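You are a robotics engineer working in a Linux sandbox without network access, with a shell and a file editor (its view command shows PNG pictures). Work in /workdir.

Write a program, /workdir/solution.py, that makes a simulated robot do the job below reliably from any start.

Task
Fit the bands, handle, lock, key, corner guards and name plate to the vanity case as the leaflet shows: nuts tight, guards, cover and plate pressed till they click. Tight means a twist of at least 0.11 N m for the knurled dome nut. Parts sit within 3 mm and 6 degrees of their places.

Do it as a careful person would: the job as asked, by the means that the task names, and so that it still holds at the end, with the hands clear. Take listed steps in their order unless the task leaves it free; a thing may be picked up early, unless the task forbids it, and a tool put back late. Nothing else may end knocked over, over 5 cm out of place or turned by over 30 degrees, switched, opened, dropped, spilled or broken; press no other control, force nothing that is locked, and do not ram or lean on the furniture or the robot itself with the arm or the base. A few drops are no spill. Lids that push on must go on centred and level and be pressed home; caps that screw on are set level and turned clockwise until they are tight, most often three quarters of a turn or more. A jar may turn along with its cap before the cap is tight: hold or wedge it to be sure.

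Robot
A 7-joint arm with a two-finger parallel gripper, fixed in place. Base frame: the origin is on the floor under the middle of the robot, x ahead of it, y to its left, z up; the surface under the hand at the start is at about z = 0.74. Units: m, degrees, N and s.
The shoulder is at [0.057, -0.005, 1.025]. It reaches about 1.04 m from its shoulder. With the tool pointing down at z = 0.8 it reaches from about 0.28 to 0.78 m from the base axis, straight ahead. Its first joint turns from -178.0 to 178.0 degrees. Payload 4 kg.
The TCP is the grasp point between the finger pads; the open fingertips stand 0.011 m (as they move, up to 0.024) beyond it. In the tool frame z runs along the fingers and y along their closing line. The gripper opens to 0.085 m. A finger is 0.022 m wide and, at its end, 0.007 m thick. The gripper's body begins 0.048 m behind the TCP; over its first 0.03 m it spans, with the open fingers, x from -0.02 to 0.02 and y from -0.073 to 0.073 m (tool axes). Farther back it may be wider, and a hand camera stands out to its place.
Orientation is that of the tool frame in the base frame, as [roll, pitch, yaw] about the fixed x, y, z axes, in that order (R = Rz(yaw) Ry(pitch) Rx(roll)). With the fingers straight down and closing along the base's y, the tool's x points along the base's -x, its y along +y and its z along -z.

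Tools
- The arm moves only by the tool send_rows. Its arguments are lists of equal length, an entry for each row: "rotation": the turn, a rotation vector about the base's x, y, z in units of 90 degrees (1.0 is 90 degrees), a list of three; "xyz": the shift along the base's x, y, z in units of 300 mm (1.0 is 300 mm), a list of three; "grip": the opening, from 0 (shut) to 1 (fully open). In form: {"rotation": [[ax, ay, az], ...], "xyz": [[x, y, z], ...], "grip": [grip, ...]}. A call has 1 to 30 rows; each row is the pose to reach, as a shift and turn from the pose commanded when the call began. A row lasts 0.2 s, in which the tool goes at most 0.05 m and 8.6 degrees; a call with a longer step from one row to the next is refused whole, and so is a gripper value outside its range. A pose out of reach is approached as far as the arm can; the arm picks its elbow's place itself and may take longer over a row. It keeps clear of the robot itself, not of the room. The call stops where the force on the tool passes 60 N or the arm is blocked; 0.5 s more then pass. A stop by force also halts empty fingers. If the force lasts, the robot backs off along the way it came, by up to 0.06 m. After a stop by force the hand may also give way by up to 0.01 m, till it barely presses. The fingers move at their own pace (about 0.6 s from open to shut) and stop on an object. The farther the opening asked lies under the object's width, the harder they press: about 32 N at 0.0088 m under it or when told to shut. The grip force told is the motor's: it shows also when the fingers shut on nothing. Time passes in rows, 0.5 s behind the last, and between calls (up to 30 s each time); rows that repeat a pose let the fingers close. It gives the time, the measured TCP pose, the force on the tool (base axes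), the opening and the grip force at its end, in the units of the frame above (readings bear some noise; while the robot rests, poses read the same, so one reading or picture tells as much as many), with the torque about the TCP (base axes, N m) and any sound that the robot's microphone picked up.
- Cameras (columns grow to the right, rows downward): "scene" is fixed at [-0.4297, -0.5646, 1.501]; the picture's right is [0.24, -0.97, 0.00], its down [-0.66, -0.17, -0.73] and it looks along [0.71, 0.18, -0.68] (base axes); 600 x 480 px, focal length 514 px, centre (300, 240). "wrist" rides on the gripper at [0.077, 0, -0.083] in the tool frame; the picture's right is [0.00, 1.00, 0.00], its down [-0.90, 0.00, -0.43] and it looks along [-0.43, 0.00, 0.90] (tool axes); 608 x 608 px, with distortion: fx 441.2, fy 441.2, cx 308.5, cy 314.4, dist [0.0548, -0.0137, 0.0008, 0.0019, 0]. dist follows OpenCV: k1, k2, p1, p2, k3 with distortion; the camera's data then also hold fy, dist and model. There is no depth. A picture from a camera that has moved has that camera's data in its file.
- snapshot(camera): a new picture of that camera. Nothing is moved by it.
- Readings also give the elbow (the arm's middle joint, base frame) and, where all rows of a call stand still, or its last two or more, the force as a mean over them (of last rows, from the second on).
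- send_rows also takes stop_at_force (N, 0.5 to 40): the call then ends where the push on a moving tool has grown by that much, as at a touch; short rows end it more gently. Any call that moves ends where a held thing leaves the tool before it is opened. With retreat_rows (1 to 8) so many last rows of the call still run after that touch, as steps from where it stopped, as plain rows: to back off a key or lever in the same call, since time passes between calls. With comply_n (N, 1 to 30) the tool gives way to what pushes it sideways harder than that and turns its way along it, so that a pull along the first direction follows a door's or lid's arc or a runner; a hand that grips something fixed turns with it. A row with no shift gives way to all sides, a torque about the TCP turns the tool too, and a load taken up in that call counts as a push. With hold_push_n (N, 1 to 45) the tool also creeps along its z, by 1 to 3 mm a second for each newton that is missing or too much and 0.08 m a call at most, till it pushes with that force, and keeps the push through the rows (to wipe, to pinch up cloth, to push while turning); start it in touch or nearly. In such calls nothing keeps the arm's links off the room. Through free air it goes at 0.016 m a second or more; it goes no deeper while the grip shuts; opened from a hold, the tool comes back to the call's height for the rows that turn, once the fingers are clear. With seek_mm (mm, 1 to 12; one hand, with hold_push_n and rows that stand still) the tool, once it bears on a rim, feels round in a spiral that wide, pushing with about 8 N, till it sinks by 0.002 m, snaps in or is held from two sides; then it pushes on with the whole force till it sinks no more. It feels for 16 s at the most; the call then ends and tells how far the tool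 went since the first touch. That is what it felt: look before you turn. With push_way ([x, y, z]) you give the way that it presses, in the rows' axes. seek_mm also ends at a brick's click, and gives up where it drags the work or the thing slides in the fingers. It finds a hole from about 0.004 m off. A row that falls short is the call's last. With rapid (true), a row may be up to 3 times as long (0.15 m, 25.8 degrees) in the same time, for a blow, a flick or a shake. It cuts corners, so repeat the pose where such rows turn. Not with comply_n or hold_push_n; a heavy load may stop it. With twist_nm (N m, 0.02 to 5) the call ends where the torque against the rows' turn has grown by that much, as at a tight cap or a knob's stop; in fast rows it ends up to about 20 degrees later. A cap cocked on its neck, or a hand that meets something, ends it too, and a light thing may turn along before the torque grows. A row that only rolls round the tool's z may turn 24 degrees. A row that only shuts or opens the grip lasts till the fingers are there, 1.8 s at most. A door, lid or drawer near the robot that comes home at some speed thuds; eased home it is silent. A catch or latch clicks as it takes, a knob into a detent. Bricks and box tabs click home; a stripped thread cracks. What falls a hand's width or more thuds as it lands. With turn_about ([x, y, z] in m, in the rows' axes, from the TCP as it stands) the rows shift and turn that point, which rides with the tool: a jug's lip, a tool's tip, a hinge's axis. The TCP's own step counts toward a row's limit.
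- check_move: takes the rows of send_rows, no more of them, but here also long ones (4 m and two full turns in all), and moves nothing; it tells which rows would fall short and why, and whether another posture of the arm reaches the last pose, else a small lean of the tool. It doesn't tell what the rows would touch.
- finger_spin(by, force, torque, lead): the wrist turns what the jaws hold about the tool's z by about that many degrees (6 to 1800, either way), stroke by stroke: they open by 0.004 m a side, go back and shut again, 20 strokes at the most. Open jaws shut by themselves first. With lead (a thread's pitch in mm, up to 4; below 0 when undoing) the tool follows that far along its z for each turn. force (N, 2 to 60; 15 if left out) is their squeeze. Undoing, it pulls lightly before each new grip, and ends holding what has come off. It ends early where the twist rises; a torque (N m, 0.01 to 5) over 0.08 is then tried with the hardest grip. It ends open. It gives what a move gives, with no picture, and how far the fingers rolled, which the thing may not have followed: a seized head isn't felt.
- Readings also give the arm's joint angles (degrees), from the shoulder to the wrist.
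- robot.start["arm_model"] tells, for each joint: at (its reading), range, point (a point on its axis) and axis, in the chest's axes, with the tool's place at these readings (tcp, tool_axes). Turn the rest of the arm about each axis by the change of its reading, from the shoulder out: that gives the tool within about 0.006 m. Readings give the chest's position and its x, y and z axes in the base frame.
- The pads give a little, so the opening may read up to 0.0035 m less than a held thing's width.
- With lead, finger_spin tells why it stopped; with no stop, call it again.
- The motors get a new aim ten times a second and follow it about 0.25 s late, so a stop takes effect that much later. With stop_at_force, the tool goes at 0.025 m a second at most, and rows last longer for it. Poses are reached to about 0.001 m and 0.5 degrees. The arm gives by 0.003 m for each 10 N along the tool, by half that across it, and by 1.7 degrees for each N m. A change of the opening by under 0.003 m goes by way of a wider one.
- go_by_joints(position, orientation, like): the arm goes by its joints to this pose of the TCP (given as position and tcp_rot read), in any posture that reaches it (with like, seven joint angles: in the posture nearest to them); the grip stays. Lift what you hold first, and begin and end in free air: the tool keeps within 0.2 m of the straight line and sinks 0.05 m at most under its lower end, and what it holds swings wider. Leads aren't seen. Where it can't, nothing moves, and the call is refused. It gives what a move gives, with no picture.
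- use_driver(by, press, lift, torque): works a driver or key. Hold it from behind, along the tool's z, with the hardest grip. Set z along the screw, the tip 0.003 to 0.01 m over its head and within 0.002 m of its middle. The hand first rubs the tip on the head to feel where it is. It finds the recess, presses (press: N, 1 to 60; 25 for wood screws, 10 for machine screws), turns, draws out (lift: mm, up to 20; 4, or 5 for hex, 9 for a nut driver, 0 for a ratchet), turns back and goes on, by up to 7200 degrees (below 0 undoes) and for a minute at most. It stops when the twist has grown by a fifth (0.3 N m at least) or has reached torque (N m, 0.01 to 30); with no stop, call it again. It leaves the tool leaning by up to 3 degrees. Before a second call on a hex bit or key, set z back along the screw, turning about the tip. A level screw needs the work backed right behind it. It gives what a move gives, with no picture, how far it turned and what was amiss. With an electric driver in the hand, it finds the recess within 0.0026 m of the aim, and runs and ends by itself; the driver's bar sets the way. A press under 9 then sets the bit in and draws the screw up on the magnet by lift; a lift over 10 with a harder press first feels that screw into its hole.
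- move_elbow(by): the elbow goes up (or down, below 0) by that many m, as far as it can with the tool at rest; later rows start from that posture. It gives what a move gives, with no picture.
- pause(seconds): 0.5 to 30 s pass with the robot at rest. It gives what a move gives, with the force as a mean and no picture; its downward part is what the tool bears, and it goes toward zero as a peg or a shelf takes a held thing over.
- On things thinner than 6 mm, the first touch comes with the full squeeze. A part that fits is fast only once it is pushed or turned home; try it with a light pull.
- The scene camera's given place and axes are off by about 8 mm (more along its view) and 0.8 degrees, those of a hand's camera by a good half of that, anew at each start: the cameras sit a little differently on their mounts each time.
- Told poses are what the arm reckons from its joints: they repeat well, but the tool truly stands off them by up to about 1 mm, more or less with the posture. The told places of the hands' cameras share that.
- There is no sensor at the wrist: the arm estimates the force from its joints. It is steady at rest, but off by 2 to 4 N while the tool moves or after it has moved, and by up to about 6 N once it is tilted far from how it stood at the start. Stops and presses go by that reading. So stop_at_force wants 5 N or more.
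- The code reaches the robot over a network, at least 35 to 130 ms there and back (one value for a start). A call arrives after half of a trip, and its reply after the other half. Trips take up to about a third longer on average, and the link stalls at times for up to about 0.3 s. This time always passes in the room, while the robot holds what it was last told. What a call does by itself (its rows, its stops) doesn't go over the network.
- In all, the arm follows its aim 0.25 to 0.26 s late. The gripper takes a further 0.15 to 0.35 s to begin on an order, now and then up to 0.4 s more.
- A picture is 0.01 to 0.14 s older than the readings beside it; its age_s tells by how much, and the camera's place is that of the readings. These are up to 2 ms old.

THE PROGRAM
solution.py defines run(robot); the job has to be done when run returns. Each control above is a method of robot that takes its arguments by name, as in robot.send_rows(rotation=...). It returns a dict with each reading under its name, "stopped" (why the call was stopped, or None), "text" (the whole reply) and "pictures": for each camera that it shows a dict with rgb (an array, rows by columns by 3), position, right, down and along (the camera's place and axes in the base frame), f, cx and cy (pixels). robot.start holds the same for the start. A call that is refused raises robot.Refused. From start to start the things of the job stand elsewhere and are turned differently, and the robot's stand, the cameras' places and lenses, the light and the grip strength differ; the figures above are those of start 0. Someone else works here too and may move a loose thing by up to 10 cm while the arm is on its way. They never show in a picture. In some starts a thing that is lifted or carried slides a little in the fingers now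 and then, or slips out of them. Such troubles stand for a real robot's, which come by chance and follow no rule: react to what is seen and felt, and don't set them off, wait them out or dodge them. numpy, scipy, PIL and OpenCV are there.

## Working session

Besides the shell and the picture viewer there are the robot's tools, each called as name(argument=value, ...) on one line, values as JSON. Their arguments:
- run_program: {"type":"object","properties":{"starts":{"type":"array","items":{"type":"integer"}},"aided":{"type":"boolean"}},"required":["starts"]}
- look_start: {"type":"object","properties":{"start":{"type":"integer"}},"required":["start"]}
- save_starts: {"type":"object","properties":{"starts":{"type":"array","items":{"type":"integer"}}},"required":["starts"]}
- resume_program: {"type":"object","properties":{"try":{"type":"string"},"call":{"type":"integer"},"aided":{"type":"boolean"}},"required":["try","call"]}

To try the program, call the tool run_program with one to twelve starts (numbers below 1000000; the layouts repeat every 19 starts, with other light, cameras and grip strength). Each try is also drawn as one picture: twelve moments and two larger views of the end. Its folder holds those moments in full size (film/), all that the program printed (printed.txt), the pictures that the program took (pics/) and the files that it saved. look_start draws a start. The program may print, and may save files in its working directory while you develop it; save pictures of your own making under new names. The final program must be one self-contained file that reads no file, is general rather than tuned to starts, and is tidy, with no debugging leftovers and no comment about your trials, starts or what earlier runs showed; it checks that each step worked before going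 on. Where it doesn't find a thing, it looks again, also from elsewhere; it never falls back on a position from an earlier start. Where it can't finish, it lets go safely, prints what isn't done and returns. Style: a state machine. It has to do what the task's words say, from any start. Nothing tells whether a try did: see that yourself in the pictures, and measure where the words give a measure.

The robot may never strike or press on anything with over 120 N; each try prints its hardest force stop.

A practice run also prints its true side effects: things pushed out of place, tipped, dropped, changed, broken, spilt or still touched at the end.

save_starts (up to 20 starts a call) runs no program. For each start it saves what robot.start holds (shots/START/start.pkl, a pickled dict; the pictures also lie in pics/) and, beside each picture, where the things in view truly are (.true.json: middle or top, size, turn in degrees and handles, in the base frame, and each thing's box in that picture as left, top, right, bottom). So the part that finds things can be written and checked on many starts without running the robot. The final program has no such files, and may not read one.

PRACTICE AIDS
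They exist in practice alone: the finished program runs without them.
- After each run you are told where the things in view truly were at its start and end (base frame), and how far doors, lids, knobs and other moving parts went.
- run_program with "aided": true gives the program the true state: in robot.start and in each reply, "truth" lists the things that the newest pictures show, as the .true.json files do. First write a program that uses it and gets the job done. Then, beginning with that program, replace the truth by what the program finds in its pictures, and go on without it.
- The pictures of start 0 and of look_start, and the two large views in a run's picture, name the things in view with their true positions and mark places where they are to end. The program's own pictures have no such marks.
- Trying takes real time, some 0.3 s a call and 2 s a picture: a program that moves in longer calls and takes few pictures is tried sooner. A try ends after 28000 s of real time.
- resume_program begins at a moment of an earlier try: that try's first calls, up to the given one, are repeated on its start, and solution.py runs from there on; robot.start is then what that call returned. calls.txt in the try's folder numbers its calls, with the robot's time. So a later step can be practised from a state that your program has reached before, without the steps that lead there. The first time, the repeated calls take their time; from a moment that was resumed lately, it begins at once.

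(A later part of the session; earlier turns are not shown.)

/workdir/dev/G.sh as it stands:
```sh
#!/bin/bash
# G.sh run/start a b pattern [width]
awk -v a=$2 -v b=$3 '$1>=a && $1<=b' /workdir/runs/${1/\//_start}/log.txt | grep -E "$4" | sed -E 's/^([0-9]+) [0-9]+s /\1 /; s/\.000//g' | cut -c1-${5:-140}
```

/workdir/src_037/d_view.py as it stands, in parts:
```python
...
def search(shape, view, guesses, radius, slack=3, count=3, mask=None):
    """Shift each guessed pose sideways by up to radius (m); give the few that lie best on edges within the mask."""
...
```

```bash
cd /workdir && grep -n "^class \|^def \|    def " src/g_find.py; sed -n '/^class Table/,$p' src/g_find.py
```

```text
9:def colour_cast(views):
15:def floor_map(views, material, z):
26:def spot(views, material, level, inside, outside, count=1, facing=180):
48:def spot_oblong(views, material, level, length, width, count=1):
56:def best_views(shape, T, views, count):
62:def home_in(shape, views, guesses, radius, sigma, slack=5):
70:def find_case(views, table):
76:def find_leaflet(views, table):
77:    def on_board(places):
92:def find_trays(views, table):
104:def hand_eye(views, cases):
109:    def misses(x):
119:def right_way_up(kind, views, found):
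139:class Part(Thing):
150:class Blot:
158:    def lies_on(self, things):
162:class Table:
165:    def __init__(self, case):
173:    def standing(self, T):
177:    def on_case(self, thing):
181:    def pressed(self):
184:    def mounted(self, without=None):
187:    def room(self, without=None):
191:    def unblocked(self, views, middle, radius, without=None):
198:    def ground(self, places):
205:    def overlap(self, kind, T, without):
216:    def merit(self, kind, views, found):
228:    def best_fit(self, kind, views, starts, without, by_edges):
242:    def alike(self, kind, place, radius, without):
248:    def match(self, kind, views, place, radius, without=None, hint=None, lead=None):
267:    def ransack(self, kind, views, place, radius, hints=(), without=None):
287:    def refine(self, part, views, guess):
289:        def best_from(guesses):
314:    def blots(self, views, material):
334:    def outlying(self, places, wings=0.0):
341:    def over_table(self, place):
346:    def free_spots(self, part):
370:    def shifts_for(self, part):
376:    def missing(self, kind):
380:    def look_on_trays(self, views):
389:    def tray_seats(self, kind):
393:    def likely_places(self, kind, views):
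401:    def seek(self, kind, views, place, hints):
416:    def take_stock(self, views):
430:    def recognise(self, views, kinds, blots, tried):
446:    def admit(self, part):
448:        def near(other):
class Table:
    """What is known of the things on the table."""

    def __init__(self, case):
        self.case = Thing(CASE_BODY, case)
        self.level = case[2, 3] - CASE_SIZE[2] * MM
        self.trays, self.loose, self.fitted = [], [], []
        self.fixtures = [Thing(ROBOT_STAND, shift(*SHOULDER))]
        self.bare = None
        self.mirages = []       # parts that a closer look has not borne out

    def standing(self, T):
        """The pose next to T in which the case stands level on the table."""
        return shift(*T[:2, 3], self.level + CASE_SIZE[2] * MM) @ turn("z", heading(T[:3, 0]))

    def on_case(self, thing):
        return thing.middle[2] > self.case.pose[2, 3] - 0.015

    @property
    def pressed(self):
        return [part for part in self.fitted if part.kind.fastening == "press"]

    def mounted(self, without=None):
        return [Thing(part.shape, self.case.pose @ part.pose) for part in self.fitted if part is not without]

    def room(self, without=None):
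        things = [self.case, *self.fixtures, *self.trays, *self.loose, *self.mounted(without)]
        return Room(self.level, [thing for thing in things if thing is not without])

    def unblocked(self, views, middle, radius, without=None):
        """The pictures that face a place, with all that may stand before it as screens."""
        things = [t for t in (self.case, *self.fixtures, *self.loose, *self.mounted()) if t is not without]
        things += [Thing(KEY_RACK, tray.pose) for tray in self.trays if tray.shape is BLOCK_TRAY]
        return [view.screened(screens(things, view.eye, middle, radius)) for view in views
                if view.shows(view.project(middle + ring(radius / 2, 0, sides=6))).any()]

    def ground(self, places):
        """The heights of what things at these places would lie on."""
        feet, height = places * (1, 1, 0) + (self.level + 4 * MM) * UP, 0
        for thing, top in ((self.case, CASE_SIZE[2]), *((tray, 9) for tray in self.trays)):
            height = np.maximum(height, top * (depth_outside(thing.planes[0], feet) < 0))
        return self.level + height * MM

    def overlap(self, kind, T, without):
        """How deep (mm) a part at T would be in the table or in other things."""
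        corners, cores = apply(T, kind.shape.corners), apply(T, kind.shape.cores)
        depths = [self.level - corners[:, 2].min()]
        depths += [-depth_outside(thing.planes[0], corners).min() for thing in (self.case, *self.fixtures)]
        for part, thing in zip(self.loose + self.fitted, self.loose + self.mounted()):
            mistakable = part in self.fitted or part.kind.material == kind.material
            if mistakable and part is not without and part.kind is not HOLDERS.get(kind):
                depths += [0.02 for planes in thing.planes if depth_outside(planes, cores).min() < -0.5 * MM]
        return max(depths) / MM

    def merit(self, kind, views, found):
        """How well a fit explains the pictures: by its edges, and by filling a patch of its material."""
        fill, overlap = [], []
        for view, material in itertools.product(views, [kind.material] + ["dim"] * (kind is BARREL)):
            cover = view.cover_of([apply(found.pose, solid) for solid in kind.shape.solids]) & view.open
            patch = view.material(material)
            both = np.count_nonzero(cover & patch)
            around = cv2.dilate(cover, np.ones((15, 15), np.uint8)) & patch
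            fill.append(both / (np.count_nonzero(cover) + 1))
            overlap.append(both / (np.count_nonzero(cover | around) + 1))
        return (2 * found.score + max(overlap)) / 3 * min(max(fill) / 0.6, 1)

    def best_fit(self, kind, views, starts, without, by_edges):
        """The best of the fits from these poses; by_edges tells whether they will do without the right colour."""
        fits = [right_way_up(kind, views, fit(kind.shape, views, T, leeway(6, 6, 6, 8), (10, 8, 5, 3, 2)))
                for T in starts]
        longest = max([found.score * found.length for found in fits] + [1])
        for found in fits:
            unusual = lean(found.pose[:3, 2]) > kind.rests[0][0] + 35
            found.raw = found.score  #DBG
            found.score = (max(self.merit(kind, views, found), by_edges * (found.score + kind.faintness - 0.2))
                           - 0.25 * (1 - found.score * found.length / longest) - 0.02 * unusual
                           - max(self.overlap(kind, found.pose, without) - 4, 0) / 30)
        self.last_fits = fits  #DBG
        return max(fits, key=score_of, default=Fit(np.eye(4)))

    def alike(self, kind, place, radius, without):
        """The known parts near a place that are of the same material as a kind."""
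        return [thing for part, thing in zip(self.loose + self.fitted, self.loose + self.mounted())
                if part.kind.material == kind.material and part is not without
                and np.linalg.norm(thing.middle - place) < radius + thing.shape.radius]

    def match(self, kind, views, place, radius, without=None, hint=None, lead=None):
        """The best fit of a kind of part that lies as the hint has it, or at rest within the radius of a place."""
        views = self.unblocked(views, place, kind.shape.radius + radius, without)
        foot = shift(*place[:2], self.ground(place))
        views = best_views(kind.shape, foot @ kind.lying(0, 0) if hint is None else hint, views, 3)
        if not views:
            return Fit(foot)
        lead = lead or views[0]
        step = min(15, round(0.3 / kind.shape.radius))
        slack = 2 * round(0.0016 * lead.scale(place)) + 1
        alike = self.alike(kind, place, radius + kind.shape.radius, without)
        unexplained = lead.open & ~lead.halo_of([solid for thing in alike for solid in thing.solids]) if alike else None
        starts = [] if hint is None else [hint]
        for rests, count in ((kind.rests[:1], 2), (kind.rests[1:], 3)):
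            guesses = [foot @ turn("z", a) @ kind.lying(tilt, side) for tilt, side in rests
                       for a in range(0, 360 if tilt % 180 else int(kind.symmetry) or 1, step)]
            starts += [start.pose for start in search(kind.shape, lead, guesses, radius, slack, count, unexplained)]
        return self.best_fit(kind, views, starts, without, hint is not None)

    def ransack(self, kind, views, place, radius, hints=(), without=None):
        """The best fit of a kind of part within the radius of a place, however it lies and whatever it lies on."""
        shape, room = kind.shape, self.room(without)
        views = self.unblocked(views, place, shape.radius + radius, without)
        step = max(0.0014, shape.radius / 40)
        columns = np.dstack(np.meshgrid(*[np.arange(-radius, radius, step)] * 2, 0.0)).reshape(-1, 3)
        columns = columns[np.linalg.norm(columns, axis=1) < radius] + place * (1, 1, 0)
        places = (columns + np.arange(self.level + MM, self.level + 0.15, 2 * step)[:, None, None] * UP).reshape(-1, 3)
        rise = places[:, 2] - self.ground(places)
        propped = cKDTree(room.points).query(places, distance_upper_bound=shape.radius + 0.003)[0] < 1
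        places = places[(rise > 0) & (propped | (rise < np.median(np.ptp(shape.corners, axis=0)) / 2 + 0.012))]
        if not views:
            return Fit(shift(*place))
        bare = [view.without_edges_of([*room.things, Thing(CASE, self.case.pose)]) for view in views]
        loose = [solid for part in self.loose if part is not without for solid in part.solids]
        patches = [view.material(kind.material) & ~view.halo_of(loose) & (kind is not KEY) for view in views]
        starts = [start.pose for start in hunt(shape, bare, patches, kind.attitudes(), places, self.level, 16)]
        starts += [T for T in hints if np.linalg.norm((apply(T, shape.middle) - place)[:2]) < radius]
        return self.best_fit(kind, bare if kind is KEY else views, starts, without, kind is KEY)

    def refine(self, part, views, guess):
        """The pose of a loose part, taken to lie flat unless the pictures speak against it."""
        def best_from(guesses):
            return max((fit(part.shape, views, T, leeway(2, 2, 4, 4), (5, 3, 2, 2)) for T in guesses), key=score_of)

        views = self.unblocked(views, part.middle, part.shape.radius, part)
        offsets = {KEY: (0, -2, 2), BAND: (0, -4, 4, -8, 8)}.get(part.kind, [0])
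        free = best_from(guess @ shift(y=y * MM) for y in offsets)
        if free.score < 0.7 - part.kind.faintness:
            middle = shift(*part.shape.middle)
            tilted = best_from(free.pose @ middle @ turn(axis, a) @ inv(middle)
                               for axis in "xy" for a in (-12, -7, 7, 12))
            free = tilted if tilted.score > free.score + 0.08 else free
        up = free.pose[:3, :3] @ max(part.kind.resting_ups, key=lambda up: up @ free.pose[2, :3])
        middle = shift(*apply(free.pose, part.shape.middle))
        level = middle @ righting(up) @ inv(middle) @ free.pose
        flat = fit(part.shape, views, level, leeway(2, 2, 0.02, 4), (4, 3, 2))
        foot = min(apply(flat.pose, part.shape.corners), key=itemgetter(2))
        rise = foot[2] - self.ground(foot)
        options = [(free.score, free), (flat.score + 0.03 * (lean(up) < 10), flat)]
        if rise < 0 or rise < 4 * MM and np.ptp(apply(flat.pose, part.shape.corners)[:, 2]) < 5 * MM:
            grounded = fit(part.shape, views, moved(flat.pose, -rise * UP), leeway(2, 0.01, 0.02, 4), (4, 3, 2))
            options.append((grounded.score + 0.06, grounded))
        dbg("refine", *[option[1] for option in options])  #DBG
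        shot(views[0], [(part.shape, free.pose)], "refine")  #DBG
        return max(options, key=itemgetter(0))[1]

    def blots(self, views, material):
        """The patches of a material that no known thing accounts for."""
        known = [solid for thing in (*self.fixtures, *self.loose, *self.mounted()) for solid in thing.solids]
        known += [apply(self.case.pose, solid) for solid in CASE_TRIM]
        found = []
        for view in views:
            ahead = [solid for solid in known if apply(inv(view.camera), solid)[:, 2].max() > 0.05]
            mask = view.material(material) & ~view.halo_of(ahead)
            count, labels, stats, centres = cv2.connectedComponentsWithStats(mask)
            for k in range(1, count):
                place = view.on_level(centres[k], self.case.pose[2, 3] + 0.008)
                if self.ground(place) < self.level + 0.05:
                    place = view.on_level(centres[k], self.level + 0.015)
                scale = np.linalg.norm(place - view.eye) / view.focal[0]
                size, area = np.hypot(*stats[k, 2:4]) * scale, stats[k, 4] * (scale / MM) ** 2
                if area > 90 and size < 0.35 and self.over_table(place):
                    cut = np.any(cv2.dilate(np.uint8(labels == k), None) > view.open)
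                    found.append((scale + cut, Blot(view, np.nonzero(labels == k), place, size, area)))
        return [blot for _, blot in sorted(found, key=cost_of)]

    def outlying(self, places, wings=0.0):
        """How far places are outside the area between the case, the trays and the leaflet, drawn out by wings."""
        standing = np.vstack([apply(t.pose, t.shape.corners) for t in (self.case, *self.trays, *self.fixtures[1:])])
        along = wings * unit(self.trays[0].middle - self.trays[-1].middle) if self.trays else 0
        rim = ConvexHull(np.vstack([standing + along, standing - along])[:, :2]).equations
        return (places[..., :2] @ rim[:, :2].T + rim[:, 2]).max(axis=-1)

    def over_table(self, place):
        near = np.linalg.norm(FLOOR_GRID[..., :2] - place[:2], axis=2) < 0.05
        within_reach = np.linalg.norm((place - SHOULDER)[:2]) < 1.0
        return within_reach and (self.outlying(place) < 0.01 or self.bare[near].mean() > 0.15)

    def free_spots(self, part):
        """A few places within easy reach where there is room for the part and the hand, with their costs."""
        inland = cv2.erode(np.uint8(self.bare), np.ones((9, 9), np.uint8)) > 0
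        for tray in self.trays:
            inland |= depth_outside(tray.planes[0], FLOOR_GRID + (self.level + 4 * MM) * UP) < 0
        top = cv2.morphologyEx(np.uint8(self.bare | (self.outlying(FLOOR_GRID) < 0)), cv2.MORPH_CLOSE, np.ones((9, 9)))
        rim = np.minimum(cv2.distanceTransform(top, cv2.DIST_L2, 3) * CELL, 0.04 - self.outlying(FLOOR_GRID, 0.2))
        inland &= rim > 0.07
        cells = FLOOR_GRID[inland] + (self.level + 4 * MM) * UP
        points = self.room(part).points
        space = cKDTree(points[:, :2]).query(cells[:, :2])[0] - min(part.shape.radius, 0.045)
        walls = cKDTree(points[points[:, 2] > self.level + 0.06, :2]).query(cells[:, :2])[0]
        for thing in (self.case, *self.fixtures):
            space[depth_outside(thing.planes[0], cells) < 0] = 0
        reach = np.linalg.norm((cells - SHOULDER)[:, :2], axis=1)
        cost = ((reach - 0.5) / 0.16) ** 2 + 0.02 / np.maximum(space, 1e-4) + (0.07 / (walls + 1e-4)) ** 2
        cost += ((0.08 + part.shape.radius) / rim[inland]) ** 2
        spots = []
        while len(spots) < 4 and cost.min(initial=9) < 7:
            cell = cells[cost.argmin()]
            spots.append((np.r_[cell[:2], self.ground(cell)], cost.min()))
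            cost[np.linalg.norm(cells - cell, axis=1) < 0.09] = 9
        return spots

    def shifts_for(self, part):
        """The shifts that take a part neither up a step nor toward the table's edge."""
        shifts = np.vstack([ring(radius, 0, sides=18) for radius in (0.02, 0.04, 0.07)])
        return shifts[(self.ground(part.middle + shifts) <= self.ground(part.middle))
                      & (self.outlying(part.middle + shifts) < max(self.outlying(part.middle), -0.02))]

    def missing(self, kind):
        return (sum(k is kind for k, _ in LEAFLET_STEPS)
                - sum(part.kind is kind for part in self.loose + self.fitted))

    def look_on_trays(self, views):
        """Add the parts that stand in places of their own on a tray."""
        for kind in TRAY_SEATS:
            for tray, place in self.tray_seats(kind):
                seen = [view.screened(tray.planes) for view in views]
                found = fit(kind.shape, seen, place, leeway(1.5, 0.5, 2, 2), (4, 3, 2))
                if found.score + kind.faintness > RECOGNISED and found.length > 40:
                    self.admit(Part(kind.shape, found.pose, kind, found.score + kind.faintness))

    def tray_seats(self, kind):
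        return [(tray, tray.pose @ TRAY_SEATS[kind])
                for tray in self.trays if tray.shape is BLOCK_TRAY and kind in TRAY_SEATS]

    def likely_places(self, kind, views):
        """Where blots of a kind's material lie, those most like it in size first, and how far off it may be."""
        places, blots = [], self.blots(views, kind.material)
        for blot in sorted(blots, key=lambda blot: abs(np.log(blot.size / kind.shape.radius / 2))):
            if all(np.linalg.norm(blot.place - place) > radius + kind.shape.radius / 2 for place, radius in places):
                places.append((blot.place, min(abs(blot.size / 2 - kind.shape.radius) + 0.025, 0.065)))
        return places

    def seek(self, kind, views, place, hints):
        """Add the likeliest part of a kind that is not yet known, from close pictures of a place."""
        hints = [*hints, *(T for _, T in self.tray_seats(kind))]
        near = [(other, radius) for other, radius in self.likely_places(kind, views)
                if 0.05 < np.linalg.norm((other - place)[:2]) < 0.25]
        parts = []
        for middle, radius in [(place, 0.065), *near[:3]]:
            if all(part.score < 0.7 for part in parts):
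                found = self.ransack(kind, views, middle, radius, hints)
                dbg("ransack", kind.name, found)  #DBG
                parts.append(Part(kind.shape, found.pose, kind, found.score))
        for part in sorted(parts, key=score_of, reverse=True):
            if part.score > RECOGNISED and self.admit(part):
                break

    def take_stock(self, views):
        """Add the parts that show in the pictures and are not yet known."""
        wanted = Counter(kind for kind, _ in LEAFLET_STEPS) - Counter(part.kind for part in self.fitted)
        for material in ("brass", "dark", "leather", "steel", "label"):
            kinds = [kind for kind in wanted if kind.material == material]
            if any(self.missing(kind) > 0 for kind in kinds):
                tried = []
                while self.recognise(views, kinds, self.blots(views, material), tried):
                    pass
        self.loose.sort(key=score_of)
        for part in list(self.loose):
            if self.missing(part.kind) < 0:
                self.loose.remove(part)

    def recognise(self, views, kinds, blots, tried):
        """Add the parts that the blots turn out to be, and note the places of the other blots as tried."""
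        new = []
        for blot in blots:
            if blot.lies_on(new) or sum(np.linalg.norm(blot.place - place) < 0.02 for place in tried) > 1:
                continue
            fits = [(self.match(kind, views, blot.place, min(abs(blot.size / 2 - kind.shape.radius) + 0.015, 0.08),
                                lead=blot.view), kind)
                    for kind in kinds if blot.area > 0.12 * (kind.shape.radius / MM) ** 2]
            found, kind = max(fits, key=lambda item: item[0].score, default=(Fit(None), None))
            if found.score > RECOGNISED and self.admit(Part(kind.shape, found.pose, kind, found.score)):
                new.append(self.loose[-1])
            else:
                tried.append(blot.place)
        return new

    def admit(self, part):
        """Add a part, unless another is there already or closer looks have spoken against it."""
        def near(other):
            return np.linalg.norm(other.middle - part.middle) < 0.012

        doubts = sum(near(other) and other.kind is part.kind for other in self.mirages)
        if any(map(near, self.loose)) or doubts and part.score < RECOGNISED + 0.12 * doubts:
            return False
        self.loose.append(part)
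        return True
```

```bash
cd /workdir && cat > dev/t60.py <<'EOF'
import re,glob,numpy as np,sys
for d in sorted(glob.glob('/workdir/runs/028_start*')+glob.glob('/workdir/runs/037_start*')):
    L=open(d+'/log.txt').read().splitlines()
    state=None; out=[]; fz=[]; cur=None
    for l in L:
        m=re.search(r'== (\w+)',l)
        if m:
            state=m.group(1)
            if state=='SCREW': fz=[]
            if state=='TIGHTEN':
                cur=dict(b=np.mean(fz[8:]) if len(fz)>10 else np.nan,s=np.std(fz[8:]) if len(fz)>10 else np.nan,z=[],z8=[],z0=None); out.append(cur); fz=[]
            continue
        m=re.search(r'F \[\s*(\S+)\s+(\S+)\s+(\S+?)\s*\] Mz \S+ z(\S+)',l)
        if not m: continue
        f=float(m.group(3)); z=float(m.group(4))
        if state=='SCREW': fz.append(f)
        if state=='TIGHTEN':
            if 'stop_at_force' in l and cur['z0'] is None: cur['z0']=z; cur['f0']=f
            if "'hold_push_n': 5" in l: cur['z'].append(z-cur['z0'])
            if "'hold_push_n': 8" in l: cur['z8'].append(z-cur['z0'])
    print(d[-11:],' | '.join('b%.1f s%.1f f%.0f %s'%(c['b'],c['s'],c['f0'],','.join('%.1f'%-x for x in c['z'])) for c in out[:4]))
EOF
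./py dev/t60.py; grep -n "HOLDERS\|^GIVE\|^NUT_\|^LET_GO\|^STROKE" src/*.py | head
```

```text
028_start25 b-1.1 s0.7 f1 2.9,2.7,2.8,-12.6 | b-0.8 s0.6 f1 2.8,2.9,3.0,-12.6 | b-0.7 s0.7 f1 3.3,3.1,3.2,-12.4 | b-0.5 s0.4 f1 2.8,3.4,3.5,-12.1
028_start26 b0.1 s0.6 f1 3.2,3.5,3.6,-11.9 | b0.1 s0.5 f0 3.5,3.8,3.7,-12.1 | bnan snan f0 4.4,4.4,4.6,-11.3 | b0.0 s0.6 f0 4.1,3.9,3.9,-11.6
028_start27 b-1.0 s0.7 f0 3.9,4.0,4.2,-11.6 | b-0.9 s0.7 f-2 3.1,3.1,3.4,-12.4 | b-0.9 s0.6 f-1 3.0,3.2,3.2,-12.6 | b-1.1 s0.5 f-1 3.6,3.6,3.4,-12.2
028_start30 b0.4 s0.8 f-0 2.3,2.4,2.2,-13.3 | b0.4 s0.9 f2 3.0,3.5,3.4,-12.2 | b0.9 s0.7 f2 2.5,2.6,2.6,-13.3 | b1.1 s0.8 f1 3.1,2.6,2.8,-12.7
028_start33 b0.5 s0.4 f2 2.7,2.7,2.8,-12.9 | b0.7 s0.6 f2 2.8,2.7,2.8,-12.6 | b0.8 s0.6 f1 2.8,3.1,3.1,-12.5 | b0.7 s0.5 f2 2.8,3.0,2.8,-12.7
028_start34 b-0.7 s0.9 f1 2.3,2.5,2.4,-13.1 | b-0.4 s0.9 f1 2.2,2.2,2.1,-13.5 | b-0.4 s0.8 f2 2.3,2.1,2.3,-13.1 | b0.1 s0.8 f1 2.3,2.2,2.4,-13.0
028_start35 b0.4 s0.8 f1 2.1,1.9,2.1,-13.5 | b0.5 s0.8 f0 2.6,2.3,2.6,-12.9 | b0.4 s0.9 f1 3.0,2.8,3.2,-12.5 | b0.6 s1.2 f3 1.7,2.1,2.2,-13.3
028_start38 b-0.6 s0.7 f0 1.9,2.1,2.2,-13.5 | b-0.6 s0.8 f1 2.0,2.0,2.1,-13.7 | b-1.2 s0.6 f-1 2.5,2.7,2.5,-13.2 | b-0.7 s0.9 f-1 2.2,2.2,2.4,-13.1
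028_start40 b-0.5 s0.6 f-0 2.5,3.0,3.1,-12.9 | b-0.4 s1.0 f0 2.7,2.9,2.8,-12.8 | b-0.5 s0.4 f-0 2.1,2.3,2.6,-13.0 | b0.1 s0.8 f1 2.6,2.7,2.8,-12.9
028_start41 b0.7 s0.7 f0 3.6,3.4,3.4,-12.2 | b0.2 s0.6 f1 3.0,2.9,3.2,-12.5 | b0.1 s0.5 f1 3.6,3.2,3.3,-12.2 | b0.2 s0.8 f1 2.8,2.7,2.4,-12.9
028_start47 b0.2 s0.4 f-0 3.4,3.4,3.2,-12.3 | b0.0 s0.5 f0 3.7,3.7,3.7,-11.7 | b-0.2 s0.5 f0 4.1,4.0,4.4,-11.4 | b-0.4 s0.5 f-1 3.7,3.5,3.6,-12.0
028_start50 b-0.3 s1.0 f1 3.5,3.5,3.5,-12.2 | b-0.2 s1.1 f-1 3.7,3.7,4.0,-11.7 | b-0.3 s0.5 f1 3.4,3.6,3.6,-11.8 | b-0.1 s0.9 f1 2.8,2.9,3.2,-12.8
037_start39 b-2.2 s0.6 f-0 2.9,3.0,3.1 | b-2.4 s1.0 f-2 2.9,3.1,3.0 | b-1.9 s0.7 f-1 2.6,2.7,2.7 | b-2.1 s0.7 f-0 3.3,3.4,3.2
037_start42 b-1.5 s0.6 f-1 3.2,3.3,3.5 | b-1.6 s0.9 f-2 3.5,3.8,3.6 | b-1.5 s0.7 f0 3.6,3.4,3.6 | b-1.1 s0.9 f-2 2.6,2.9,2.9
037_start43 b-0.8 s0.7 f-0 3.2,3.2,3.2 | b-0.1 s0.5 f1 3.4,3.1,3.3 | b-0.6 s0.5 f1 2.2,2.2,2.1 | b-0.4 s0.6 f-1 2.3,2.3,2.2
037_start44 b0.8 s0.7 f3 1.7,2.9,1.8 | b1.1 s0.5 f2 2.7,2.3,1.3 | b1.6 s0.6 f3 2.1,2.5,2.1 | b1.8 s0.6 f3 1.9,1.8,0.8
037_start45 b0.7 s0.7 f1 3.5,3.6,3.6 | b0.1 s0.7 f2 2.1,2.4,2.6 | b0.3 s0.7 f2 3.2,3.3,3.3 | b0.4 s0.8 f1 2.3,2.1,2.3
037_start46 b-0.2 s0.9 f-0 7.0,7.1,7.0 | b-0.3 s0.7 f-0 6.9,6.9,6.9 | bnan snan f-0 7.2,7.0,6.8 | b-0.4 s1.1 f1 4.1,6.9,7.0
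037_start48 b0.5 s0.6 f2 3.6,3.5,3.6 | b1.2 s0.7 f3 1.8,2.6,2.5 | b1.5 s0.7 f3 2.7,2.8,2.7 | b1.2 s0.7 f1 3.1,3.2,3.2
037_start49 b0.3 s0.8 f1 3.9,3.9,4.3 | b0.4 s0.5 f1 2.9,3.0,3.1 | b0.2 s1.0 f2 2.8,2.8,3.1 | b0.3 s0.7 f2 2.9,2.7,2.7
037_start51 b-1.0 s0.7 f0 2.1,2.3,2.5 | b-1.3 s1.0 f-0 2.0,2.2,2.1 | b-1.0 s0.7 f-0 2.4,2.3,2.2 | b-1.5 s0.5 f-1 1.7,1.8,1.6
037_start52 b1.3 s0.8 f2 3.3,3.1,2.9 | b0.6 s0.7 f2 2.5,2.5,2.5 | b0.5 s0.7 f2 3.4,3.4,3.7 | b0.3 s0.6 f4 2.2,2.6,2.5
037_start55 b0.1 s0.8 f2 2.6,4.4,3.8 | b0.3 s0.6 f2 2.2,2.8,3.7 | b0.2 s1.0 f2 3.1,4.6,4.7 | b0.2 s0.8 f1 3.7,4.2,4.5
037_start56 b3.2 s0.9 f5 0.4,-0.6,-0.7 | bnan snan f3 1.8,0.8,-0.0 | bnan snan f4 1.1,0.3,-0.2 | bnan snan f3 1.9,0.9,1.0
src/c_parts.py:141:NUT_WIDTH, NUT_HEIGHT, NUT_TRAVEL, THREAD_PITCH = 18.0, 15.6, 4.7, 0.8
src/c_parts.py:193:NUT_BORE = Shape([], under=[ring(2.9, 0)], mute=[slab(12, 12, 0, 9)], spacing=1)
src/c_parts.py:219:HOLDERS = {HANDLE: SADDLE, KEY: BARREL}     # parts that go into other parts, which have some play
src/e_arm.py:10:GIVE = 0.3 * MM     # how far the arm yields to each newton along the tool
src/f_plan.py:13:LET_GO = 5.0
src/f_plan.py:18:STROKE = 48.0       # how far the fingers can roll on a nut beside the bridge's block
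src/g_find.py:212:            if mistakable and part is not without and part.kind is not HOLDERS.get(kind):
src/h_job.py:188:            if holder.kind is HOLDERS.get(self.part.kind):
```

```bash
cd /workdir && dev/G.sh 037/55 905 1083 '==|SETBACK|fitted|lowered|seated|SOUGHT|held|match|ransack|grasp ' 135 | grep -v "CHOOSE\|RECOVER\|PLAN\|at grasp" | head -70
```

```text
905 == ALIGN key
907 held edge on 0 
910 held edge on 0 
910 == INSERT key
912 lowered key [0.27 0.37 10.98 | 0.1 -0.0 -0.3] False stopped in row 5: th
913    . send_rows 4 {'hold_push_n': 8, 'push_way': [0, 0, -1], 'seek_mm': 3} w2.4 F [1.9 0.3 1.4] Mz -0.120 z885.7 q -20,38,-23,86,16,
913 SOUGHT key [8.25 -0.22 3.98 | -0.0 -0.7 -0.2] False stopped in row 4: it sank and bears again, or is held from two sides; the comma
914 held edge on 0 
914 seated [8.25 -0.22 3.98 | -0.0 -0.7 -0.2]
916 == VERIFY key
921 fitted key Fit(0.48 387 [563.10 -59.63 832.22 | 0.1 0.1 14.6]) [-0.39 -0.11 -2.51 | -0.0 0.0 0.0]
926 fitted key Fit(0.39 621 [563.28 -60.13 832.36 | 0.1 0.0 14.6]) [-0.55 -0.44 -2.57 | -0.0 0.0 -0.0]
926 SETBACK VERIFY key the key does not sit in its place
927 == INSPECT key
931 match key Fit(0.76 534 [587.3 -53.5 841.8 y-166.1 t57.2])
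931 grasp key 2.200 [-3.5 0.0 45.7 y0.0 t168.0] 14.200 3.891 3.891 [0.00 -56.00 9.00 | 0.0 0.0 0.0] [563.11 -59.31 834.38 | 0.1 0.0 14.
931 == PICK key
935 before grasp Fit(0.83 834 [587.3 -53.4 841.7 y-165.3 t57.1]) (0.884 147.422)
938 SETBACK PICK key the fingers have missed the key
941 == INSPECT key
947 match key Fit(0.74 634 [587.6 -53.1 844.1 y-166.5 t64.6])
947 grasp key 2.200 [-8.5 0.0 43.7 y-180.0 t150.0] 14.200 5.291 5.291 [0.00 -56.00 9.00 | 0.0 0.0 0.0] [563.9 -59.4 834.5 y-165.3 t0.1]
947 == PICK key
952 before grasp Fit(0.81 835 [587.5 -53.2 844.1 y-164.7 t64.4]) (0.929 212.787)
955 SETBACK PICK key the fingers have missed the key
958 == INSPECT key
965 match key Fit(0.73 617 [587.2 -53.8 843.7 y-165.9 t63.4])
965 grasp key 2.200 [-12.7 0.0 40.4 y-180.0 t132.0] 14.200 6.492 6.492 [0.00 -56.00 9.00 | 0.0 0.0 0.0] [563.22 -59.84 834.68 | 0.1 0.0
965 == PICK key
968 before grasp Fit(0.79 841 [587.1 -53.6 843.6 y-164.4 t63.1]) (0.919 224.516)
972 == ALIGN key
976 held edge on 0 
979 held edge on 0 
979 == INSERT key
981 lowered key [-0.08 -0.35 10.79 | 0.0 0.0 -0.1] False stopped in row 6: th
982    . send_rows 4 {'hold_push_n': 8, 'push_way': [0, 0, -1], 'seek_mm': 5} w2.4 F [ 0.7 -0.6  3.2] Mz -0.170 z878.7 q -14,31,11,134,
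982 SOUGHT key [6.35 1.71 3.09 | -0.1 -1.3 0.1] False stopped in row 4: it sank and bears again, or is held from two sides; the command
983 held edge on 0 
983 seated [6.35 1.71 3.09 | -0.1 -1.3 0.1]
985 == VERIFY key
991 fitted key Fit(0.32 428 [564.38 -59.36 835.13 | -3.5 -0.4 14.7]) [0.02 0.51 0.26 | -3.5 0.0 -0.0]
997 fitted key Fit(0.24 646 [564.73 -60.71 833.83 | 0.2 0.0 14.7]) [0.77 -1.32 -0.60 | 0.0 0.0 -0.0]
997 SETBACK VERIFY key the key does not sit in its place
998 == INSPECT key
1002 match key Fit(0.57 35 [549.9 -72.3 823.7 y76.9 t78.5])
1002 == DRAG key
1002 SETBACK DRAG key there is no way to get at the key
1003 == INSPECT key
1007 match key Fit(0.38 279 [553.6 -76.8 843.5 y-124.4 t116.4])
1007 SETBACK INSPECT key the key is not where it was
1008 == SEARCH key
1014 ransack key Fit(0.33 322 [591.7 -74.6 848.7 y73.4 t103.6])
1014 ransack key Fit(0.86 633 [545.9 -206.4 741.5 y146.9 t90.1])
1014 == INSPECT key
1022 match key Fit(0.77 1128 [546.2 -205.8 742.3 y-33.6 t89.4])
1022 grasp key 22 [-0.0 -22.5 28.0 y153.4 t90.0] 34 3.705 inf None [405.9 -361.8 752.5 y-50.0 t90.0]
1022 == PICK key
1027 before grasp Fit(0.72 1475 [546.5 -206.0 742.5 y-33.2 t90.0]) (0.883 335.319)
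1033 == SET_ASIDE key
1034    . send_rows 8  w18.0 F [-0.2 -2.   0.1] Mz -0.190 z804.7 q -36,41,1,93,-1,44,82 in row 8: the held thing left the tool; the com
1034 SETBACK SET_ASIDE key the part has slipped out of the fingers
1035 == SEARCH key
1042 ransack key Fit(0.33 284 [513.5 -307.0 750.2 y-70.9 t64.9])
1042 ransack key Fit(0.82 644 [517.6 -238.2 742.4 y-39.3 t90.0])
1042 == INSPECT key
1048 match key Fit(0.81 1078 [517.7 -238.3 742.3 y-38.8 t91.1])
1048 grasp key 22 [-0.0 -25.1 33.3 y-90.0 t126.0] 34 9.546 9.546 [0.00 -56.00 9.00 | 0.0 0.0 0.0] [564.03 -59.50 834.90 | 0.0 -0.0 14.7
1048 == PICK key
1053 before grasp Fit(0.72 1429 [517.7 -237.9 742.5 y-39.5 t90.0]) (0.800 321.167)
1059 == ALIGN key
```

```bash
cd /workdir && grep -H "lowered key\|SOUGHT key" runs/0{21,25,28,37}_start*/log.txt | sed 's/runs\///; s/_start/\//; s/\/log.txt//' | cut -c1-75 | awk '{ if ($0 ~ /SOUGHT/ || $7+0 > 3) print }'; echo; grep -c "lowered key" runs/0{21,25,28,37}_start*/log.txt | awk -F: '{s+=$2} END {print s}'; dev/G.sh 037/55 895 916 '' 260 | grep -v '\. send_rows [0-9]*  w'; grep "^913" runs/037_start55/calls.txt | cut -c1-400; grep "hand eye" runs/037_start*/log.txt | cut -c1-150
```

```text
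021/16:703 1539s lowered key [-0.17 0.20 9.44 | 0.1 -0.2 0.1] 0 stopped in 
021/16:704 1542s SOUGHT key [-0.63 -0.44 -0.16 | -0.0 0.2 -0.0] 0 stopped i
021/6:890 1778s lowered key [-0.24 -0.36 14.91 | 0.2 -0.0 0.1] 0 stopped in
021/6:891 1788s SOUGHT key [-4.35 -0.47 2.60 | -0.0 1.4 0.1] 0 stopped in r
021/6:926 1841s lowered key [-0.08 -0.11 10.25 | 0.0 0.1 0.2] 0 stopped in 
021/6:927 1848s SOUGHT key [3.43 0.53 -1.07 | -0.6 -1.3 -0.8] 0 stopped in 
028/47:1000 2268s lowered key [0.22 -0.06 12.14 | 0.0 0.0 0.1] 0 stopped in
028/47:1001 2277s SOUGHT key [-1.11 -1.91 2.76 | 0.3 -1.7 0.1] 0 stopped in
037/51:923 1965s lowered key [-0.37 0.04 8.80 | -0.2 0.0 -0.1] False stoppe
037/51:925 1983s SOUGHT key [-1.50 -0.39 -1.90 | 0.1 -0.3 0.1] False 
037/55:912 1970s lowered key [0.27 0.37 10.98 | 0.1 -0.0 -0.3] False stoppe
037/55:913 1976s SOUGHT key [8.25 -0.22 3.98 | -0.0 -0.7 -0.2] False stoppe
037/55:981 2092s lowered key [-0.08 -0.35 10.79 | 0.0 0.0 -0.1] False stopp
037/55:982 2104s SOUGHT key [6.35 1.71 3.09 | -0.1 -1.3 0.1] False stopped 

43
898 match key Fit(0.72 283 [438.1 -433.7 751.3 y-90.9 t15.6])
898 refine Fit(0.77 452 [438.1 -433.9 751.7 y-90.4 t15.4]) Fit(0.68 380 [438.9 -439.4 752.2 y-89.9 t0.0])
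898 == PLAN key
898 grasp key 2.200 [0.0 0.0 46.0 y0.0 t180.0] 14.200 0.149 0.149 [0.00 -56.00 9.00 | 0.0 0.0 0.0] [563.97 -59.18 835.46 | 0.0 0.0 14.7]
898 == PICK key
901 refine Fit(0.78 675 [438.0 -433.6 751.2 y-90.6 t15.7]) Fit(0.71 601 [438.9 -439.6 749.5 y-90.1 t0.0]) Fit(0.71 602 [438.9 -439.7 749.6 y-90.1 t0.0])
901 before grasp Fit(0.78 675 [438.0 -433.6 751.2 y-90.6 t15.7]) (0.871 221.175)
903    . send_rows 5 {'stop_at_force': 8} w14.0 F [2.  0.6 2.9] Mz 0.090 z795.5 q -53,61,1,53,-8,78,-33 
903 at grasp [0.05 -0.26 -0.00 | -0.0 0.3 -0.0]
904 SQUEEZE key 2.200 18.538 15.722 10 2.400
905    . send_rows 7 {'stop_at_force': 8} w2.4 F [ 2.   2.1 -0.1] Mz -0.070 z824.8 q -53,59,1,51,-9,82,-33 
905 == ALIGN key
907 held edge on 0 
907 case Fit(0.95 479 [549.75 -4.87 826.22 | -0.0 0.0 14.7]) [-0.02 0.14 -0.24 | -0.0 -0.0 0.1]
907 holder Fit(0.82 217 [563.9 -59.0 826.2 y-165.3 t0.0]) [0.07 -0.07 0.00 | 0.0 -0.0 -0.0] [-0.12 -0.03 0.01 | -0.0 -0.1 -0.3]
909    . send_rows 8 {'stop_at_force': 8} w2.4 F [1.7 1.3 2. ] Mz 0.030 z898.9 q -21,37,-23,85,16,60,8 
910 held edge on 0 
910 case Fit(0.92 339 [549.80 -5.09 826.55 | 0.0 0.0 14.7]) [-0.01 -0.22 0.33 | 0.0 0.0 0.0]
910 holder Fit(0.71 201 [564.1 -59.1 826.5 y-165.8 t0.0]) [-0.09 -0.08 0.00 | 0.0 0.0 -0.5] [-0.12 -0.03 0.01 | -0.0 -0.1 -0.3]
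910 == INSERT key
912    . send_rows 10 {'stop_at_force': 6} w2.4 F [-1.   0.2  2. ] Mz 0.120 z892.7 q -20,37,-23,86,16,59,8 in row 5: the force on the tool changed by as much as was aske
912 lowered key [0.27 0.37 10.98 | 0.1 -0.0 -0.3] False stopped in row 5: th
913    . send_rows 4 {'hold_push_n': 8, 'push_way': [0, 0, -1], 'seek_mm': 3} w2.4 F [1.9 0.3 1.4] Mz -0.120 z885.7 q -20,38,-23,86,16,58,7 in row 4: it sank and bears again, or is held from two sides;  the tool went since the first touch=[0.007, 0.0015, -0.00
913 SOUGHT key [8.25 -0.22 3.98 | -0.0 -0.7 -0.2] False stopped in row 4: it sank and bears again, or is held from two sides; the commanded pose is now the measured one
914 held edge on 0 
914 seated [8.25 -0.22 3.98 | -0.0 -0.7 -0.2]
916 == VERIFY key
913 1976.3 s send_rows
runs/037_start39/log.txt:34 60s hand eye [-0.54 5.70 -11.04 | -0.4 0.4 -0.1] [450.2 -451.4 825.0 y-135.1 t0.2]
runs/037_start42/log.txt:34 57s hand eye [3.63 1.53 2.27 | -0.0 -0.0 -0.0] [428.2 -512.1 825.1 y-128.8 t0.1]
runs/037_start43/log.txt:34 57s hand eye [-2.13 0.89 3.69 | -0.1 -0.1 0.3] [337.8 -342.0 824.9 y-52.0 t0.1]
runs/037_start44/log.txt:34 56s hand eye [-1.99 -2.95 -4.84 | -0.2 -0.2 -0.1] [360.0 -283.6 825.4 y-91.0 t0.1]
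runs/037_start45/log.txt:34 58s hand eye [-2.14 -1.65 13.85 | 0.4 -0.1 -0.2] [486.7 -486.4 825.0 y-134.9 t0.1]
runs/037_start46/log.txt:34 56s hand eye [0.81 0.82 -3.05 | 0.2 -0.5 -0.1] [380.4 -451.2 825.1 y-134.9 t0.0]
runs/037_start48/log.txt:34 58s hand eye [-1.49 3.58 2.25 | 0.1 0.3 -0.5] [415.3 -415.0 825.7 y-135.1 t0.2]
runs/037_start49/log.txt:34 60s hand eye [-2.83 5.03 -6.34 | 0.3 0.1 -0.2] [416.1 -415.5 826.0 y-134.9 t0.0]
runs/037_start51/log.txt:34 58s hand eye [1.96 -0.89 1.39 | 0.1 0.2 -0.0] [421.2 -373.8 824.5 y-57.5 t0.2]
runs/037_start52/log.txt:34 59s hand eye [-7.36 -0.37 1.90 | -0.1 -0.3 -0.2] [522.0 -380.7 825.0 y-134.8 t0.0]
runs/037_start55/log.txt:34 60s hand eye [-1.29 0.13 7.58 | -0.2 0.4 0.2] [550.74 -3.08 826.40 | -0.0 0.0 15.0]
runs/037_start56/log.txt:34 58s hand eye [0.48 4.58 -1.91 | 0.1 0.4 -0.2] [404.8 -322.1 825.0 y34.4 t0.0]
```

```bash
cd /workdir && cat dev/hooks.py | head -70; cat dev/replay.py; ls runs/037_start55 runs/037_start55/pics | head -20
```

```text
import pickle, time as _time, traceback
np.set_printoptions(precision=3, suppress=True, linewidth=200)
_LOG = {"f": None, "n": 0, "t": 0.0, "shots": 0, "dir": "."}
def _fmt(x):
    if isinstance(x, Fit): return "Fit(%.2f %d %s)" % (x.score, x.length, _fmt(x.pose))
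    if isinstance(x, Part): return "\n   <%s %.2f %s>" % (x.kind.name, x.score, _fmt(x.pose))
    if isinstance(x, np.ndarray) and x.shape == (4, 4):
        if gap(x, np.eye(4))[1] < 20: return "[%.2f %.2f %.2f | %.1f %.1f %.1f]" % (*x[:3, 3] * 1000, *np.degrees(rotvec(x)))
        return "[%.1f %.1f %.1f y%.1f t%.1f]" % (*x[:3, 3] * 1000, heading(x[:3, 0]), lean(x[:3, 2]))
    if isinstance(x, float): return "%.3f" % x
    if isinstance(x, (tuple, list)): return "(" + " ".join(map(_fmt, x)) + ")"
    return str(x)
def dbg(*a, show=False):
    line = "%d %.0fs " % (_LOG["n"], _LOG["t"]) + " ".join(map(_fmt, a))
    if _LOG["f"]: _LOG["f"].write(line + "\n"); _LOG["f"].flush()
    elif _LOG.get("print"): print(line)
def shot(view, items, tag):
    if not _LOG["f"]: return
    outs = [view.outline(s, T)[1] for s, T in items]
    px = view.project(apply(items[0][1], items[0][0].corners)).clip(0, 608); c = (px.min(0) + px.max(0)) / 2; r = np.ptp(px, axis=0).max() / 2 + 25
    k = 250 / r; M = np.array([[k, 0, 250 - c[0] * k], [0, k, 250 - c[1] * k]]); im = cv2.warpAffine(view.rgb, M, (500, 500), flags=cv2.INTER_CUBIC)
    for p, col in zip(outs, [(0, 255, 255), (255, 0, 255), (0, 0, 255)] * 9):
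        for q in p @ M[:, :2].T + M[:, 2]: cv2.circle(im, (int(q[0] * 16), int(q[1] * 16)), 12, col, -1, cv2.LINE_AA, 4)
    cv2.putText(im, "%d %s" % (_LOG["n"], tag), (3, 16), 0, 0.55, (255, 255, 255), 1, cv2.LINE_AA)
    _LOG.setdefault("ims", []).append((_LOG["n"], tag, cv2.imencode(".jpg", im)[1]))
def _mem():
    except Exception: return [0, 9999]
class _Spy:
    def __init__(s, robot): s.r = robot; s.start = robot.start; s.Refused = robot.Refused; s.calls = [("start", {}, s.slim(robot.start))]
    def slim(s, r):
        r = dict(r); r["pictures"] = {c: {k: v for k, v in p.items() if k != "rgb"} for c, p in (r.get("pictures") or {}).items()}; return r
    def __getattr__(s, name):
        def call(**kw):
            if _mem()[1] < 250: dbg("LOW MEMORY", _mem()); raise MemoryError
            try: r = getattr(s.r, name)(**kw)
            except s.Refused as e: s.calls.append((name, kw, str(e))); dbg("   REFUSED", name, e); raise
            s.calls.append((name, kw, s.slim(r))); _LOG["n"] += 1; _LOG["t"] = r.get("time", _LOG["t"])
            if "position" in r:
                dbg("   .", name, len(kw.get("grip", [])), {k: v for k, v in kw.items() if k not in ("rotation", "xyz", "grip", "position", "orientation", "like")} or "",
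                    "w%.1f" % (r["gripper_width"] * 1000), "F", np.array(r["wrist_force"]).round(1), "Mz", r["wrist_torque"][2], "z%.1f" % (r["position"][2] * 1000), "q", ",".join("%d" % x for x in r["joint angles"]), (r["stopped"] or "")[8:70],
                    *["%s=%s" % (k, v) for k, v in r.items() if k not in s.start and not k.startswith(("joints allow", "stopped", "mean force")) and k not in ("stopped", "text", "truth")])
            return r
        return call
def keep(job, name):
    import io
    names = {id(v): k for k, v in globals().items() if isinstance(v, (Shape, Kind))}
    names.update({id(v.shape): k + ".shape" for k, v in globals().items() if isinstance(v, Kind)})
    memo = {}
    def plain(x):
        if id(x) in memo: return memo[id(x)]
        if id(x) in names or isinstance(x, (View, _Spy)): return x
        if isinstance(x, (list, tuple)): o = memo[id(x)] = type(x)(map(plain, x)); return o
        if isinstance(x, (Job, Arm, Table, Thing, Grasp, Pinch, Fit)):
            o = memo[id(x)] = {"__c": type(x).__name__}; o.update({k: plain(v) for k, v in vars(x).items()}); return o
        return x
    class P(pickle.Pickler):
        def persistent_id(s, x): return "-" if isinstance(x, (View, _Spy, Enum, Exception)) else names.get(id(x))
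    if name == "CHOOSE": dbg("mem", _mem(), _time.strftime("%H:%M:%S"), _time.process_time())
    if _LOG["f"]: b = io.BytesIO(); P(b).dump(plain(job)); _LOG.setdefault("states", []).append((_LOG["n"], name, b.getvalue()))
def run(robot):
    _LOG["f"] = open("log.txt", "w"); spy = _Spy(robot); t = _time.process_time()
    try: Job(spy).run()
    except Exception: dbg(traceback.format_exc()); print(traceback.format_exc()[-400:])
    dbg("cpu", _time.process_time() - t, "mem", _mem())
    pickle.dump(spy.calls, open("calls.pkl", "wb")); pickle.dump(_LOG.get("ims", []), open("shots.pkl", "wb")); pickle.dump(_LOG.get("states", []), open("states.pkl", "wb"))
"replay(run, upto) -> Job after the recorded calls; pictures come from the run's pics/"
from lib import *
import lib, sys
class End(BaseException): pass
def calls_of(run):
    C=pickle.load(open(f'/workdir/runs/{run}/calls.pkl','rb')); files=[f for f in sorted(glob.glob(f'/workdir/runs/{run}/pics/*.png'),key=lambda f:int(os.path.basename(f).split('_')[0])) if '/000_' not in f]
    for c,f in zip([c for c in C if c[0]=='snapshot'],files): c[2]['file']=f
    return C
def withpic(c):
    r=dict(c[2]); cam=c[1]['camera']; r['pictures']={cam:dict(r['pictures'][cam],rgb=np.array(Image.open(r['file']).convert('RGB')))}; return r
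class Fake:
    class Refused(Exception): pass
    def __init__(s,run,upto=10**9): s.C=calls_of(run); s.start=s.C[0][2]; s.i=0; s.n=0; s.upto=upto
    def __getattr__(s,name):
        def call(**kw):
            s.i+=1
            if s.i>=len(s.C) or s.n>=s.upto: raise End()
            c=s.C[s.i]
            if c[0]!=name: print('diverged at',s.n,name,c[0]); raise End()
            if isinstance(c[2],str): raise s.Refused(c[2])
            s.n+=1; lib._LOG['n']=s.n
            return withpic(c) if name=='snapshot' else c[2]
        return call
class Unp(pickle.Unpickler):
    def persistent_load(s,k): return None if k=='-' else eval(k,vars(lib))
def state(run,n):
    "the job as it stood at the last change of state at or before call n; job.V(k) is the view taken as call k"
    import io
    S=[x for x in pickle.load(open(f'/workdir/runs/{run}/states.pkl','rb')) if x[0]<=n][-1]; d=Unp(io.BytesIO(S[2])).load(); memo={}
    def build(x):
        if id(x) in memo: return memo[id(x)]
        if isinstance(x,dict) and '__c' in x:
            o=memo[id(x)]=object.__new__(getattr(lib,x['__c'])); o.__dict__.update({k:build(v) for k,v in x.items() if k!='__c'}); return o
        if isinstance(x,(list,tuple)): o=memo[id(x)]=type(x)(map(build,x)); return o
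        return x
    job=build(d); C=[c for c in calls_of(run) if not isinstance(c[2],str)]
    def V(k):
        class R:
            start=[c[2] for c in C[:k] if 'position' in c[2]][-1]
            def snapshot(s,camera): return withpic(C[k])
        a=Arm(R()); a.camera_error=job.arm.camera_error; v=a.look(); v.balance(job.cast); return v
    job.V=V; job.C=C; job.shots=[k for k,c in enumerate(C) if c[0]=='snapshot' and c[1]['camera']=='wrist']; job.at=S[:2]; lib._LOG['print']=True
    if run<'022' and job.table is not None:
        f=f'/workdir/runs/{run}/leaflet.npy'
        if not os.path.exists(f): lib._LOG['print']=False; np.save(f,find_leaflet([V(k) for k in job.shots if k<=34],job.table.level)[0].pose); lib._LOG['print']=True
        job.table.fixtures[1:]=[Thing(LEAFLET_STAND,np.load(f))]
    return job
runs/037_start55:
calls.pkl
calls.txt
film
film.png
log.txt
pics
printed.txt
shots.pkl
solution.py
states.pkl

runs/037_start55/pics:
000_scene.json
000_scene.png
000_wrist.json
000_wrist.png
001_scene.json
001_scene.png
005_wrist.json
```

```bash
cd /workdir && for d in runs/0{25,28,37}_start*; do echo "${d:5:3}/${d:14} $(awk '/== PICK key/{f=1} f&&/refine/{print; exit}' $d/log.txt | sed -E 's/^[0-9]+ [0-9]+s refine //; s/Fit\(([0-9.]+) [0-9]+ \[/(\1 /g; s/\]\)/)/g' | cut -c1-125) $(grep -m1 'lowered key' $d/log.txt | awk '{print $7}')"; done
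```

```text
025/19 (0.63 33.4 -655.7 747.7 y-132.8 t3.3) (0.52 34.5 -655.7 747.2 y-129.3 t0.0) (0.51 34.9 -655.4 748.1 y-128.4 t0.0) 0.27
025/20 (0.76 69.7 -619.9 748.1 y-135.7 t1.9) (0.72 70.5 -620.7 748.0 y-135.8 t0.0) -0.25
025/21  
025/22 (0.66 437.0 -339.9 750.7 y-90.2 t2.2) (0.60 438.2 -339.3 750.9 y-90.5 t0.0) 0.57
025/23 (0.83 23.8 -662.0 748.2 y-132.2 t2.0) (0.76 24.5 -663.0 748.2 y-132.4 t0.0) 0.34
025/24 (0.77 104.9 -584.3 748.9 y-134.7 t2.9) (0.70 106.1 -585.4 748.4 y-134.6 t0.0) (0.71 106.2 -585.3 748.8 y-134.6 t0.0) -0.42
025/28  
025/29 (0.78 42.0 -579.0 749.2 y-132.2 t1.8) (0.76 42.3 -580.0 749.2 y-132.0 t0.0) 0.80
025/31  
025/32 (0.79 105.1 -592.8 747.7 y-136.5 t1.9) (0.74 105.8 -593.7 747.7 y-136.5 t0.0) (0.74 105.8 -593.7 748.2 y-136.5 t0.0) 0.03
025/36 (0.78 437.7 -440.1 748.5 y-90.2 t2.4) (0.69 439.2 -440.1 748.4 y-90.9 t0.0) (0.69 439.2 -440.3 748.7 y-91.0 t0.0) -0.45
025/37 (0.83 67.5 -553.4 748.9 y-134.4 t1.7) (0.80 68.5 -553.8 748.9 y-134.6 t0.0) (0.76 68.5 -553.8 749.3 y-134.6 t0.0) -0.59
028/25 (0.84 105.8 -584.9 749.2 y-134.6 t1.9) (0.79 106.2 -585.9 749.1 y-134.7 t0.0) 0.93
028/26 (0.81 106.0 -655.8 748.9 y44.6 t1.6) (0.78 106.5 -656.6 748.9 y44.0 t0.0) (0.78 106.5 -656.6 749.1 y44.0 t0.0) 0.87
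028/27 (0.63 -1.5 -621.4 750.0 y-135.7 t3.9) (0.59 -1.1 -622.6 750.6 y-135.6 t0.0) 0.27
028/30 (0.78 32.3 -585.2 748.4 y-134.7 t2.4) (0.75 33.5 -586.1 748.4 y-134.9 t0.0) 0.36
028/33 (0.76 140.3 -550.5 748.9 y-134.9 t1.6) (0.74 141.3 -551.0 749.0 y-135.7 t0.0) 0.14
028/34 (0.76 100.3 -565.8 748.4 y-134.6 t1.4) (0.76 101.1 -566.0 748.4 y-134.9 t0.0) 0.60
028/35 (0.77 69.8 -550.6 747.9 y45.4 t1.1) (0.73 70.4 -550.8 747.9 y45.6 t0.0) (0.71 70.3 -550.8 748.5 y45.6 t0.0) -0.83
028/38 (0.74 32.7 -654.7 748.5 y-134.6 t1.1) (0.73 32.4 -655.2 748.4 y-134.8 t0.0) 0.80
028/40 (0.74 123.1 -520.5 748.4 y47.2 t1.0) (0.73 123.0 -521.1 748.4 y47.2 t0.0) 0.11
028/41 (0.73 438.1 -340.0 747.9 y89.5 t1.9) (0.67 439.2 -339.9 748.0 y90.1 t0.0) -0.17
028/47 (0.76 424.9 -201.5 750.4 y86.5 t1.7) (0.73 426.0 -201.5 750.5 y86.8 t0.0) 12.14
028/50 (0.73 104.7 -585.4 749.2 y45.3 t1.5) (0.70 105.5 -585.7 749.2 y45.9 t0.0) -0.07
037/39 (0.77 69.0 -620.4 749.1 y44.2 t1.8) (0.75 69.5 -621.2 749.0 y43.0 t0.0) 1.68
037/42 (0.79 24.5 -661.6 748.8 y47.5 t1.9) (0.79 23.7 -660.7 748.8 y47.8 t0.0) 0.35
037/43 (0.79 104.5 -585.4 748.6 y45.4 t2.1) (0.70 105.5 -586.2 748.6 y45.4 t0.0) 0.21
037/44 (0.78 104.6 -586.1 749.2 y45.4 t2.2) (0.75 105.6 -586.5 748.9 y45.4 t0.0) 0.40
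037/45 (0.75 104.0 -656.2 748.8 y45.7 t2.1) (0.71 105.1 -656.3 748.7 y46.0 t0.0) 0.27
037/46  
037/48 (0.76 42.5 -579.0 749.5 y-132.9 t1.2) (0.77 42.3 -579.6 749.5 y-132.9 t0.0) 0.31
037/49 (0.83 34.6 -585.3 749.5 y-135.5 t1.7) (0.83 34.1 -586.0 749.5 y-135.3 t0.0) -0.11
037/51 (0.84 104.7 -593.4 747.6 y-136.4 t1.8) (0.78 105.4 -594.3 747.6 y-136.3 t0.0) (0.78 105.4 -594.3 747.7 y-136.3 t0.0) 8.80
037/52 (0.81 139.6 -550.6 749.2 y45.6 t2.6) (0.75 140.9 -551.1 749.1 y45.6 t0.0) 1.02
037/55 (0.78 438.0 -433.6 751.2 y-90.6 t15.7) (0.71 438.9 -439.6 749.5 y-90.1 t0.0) (0.71 438.9 -439.7 749.6 y-90.1 t0.0) 10.98
037/56  
```

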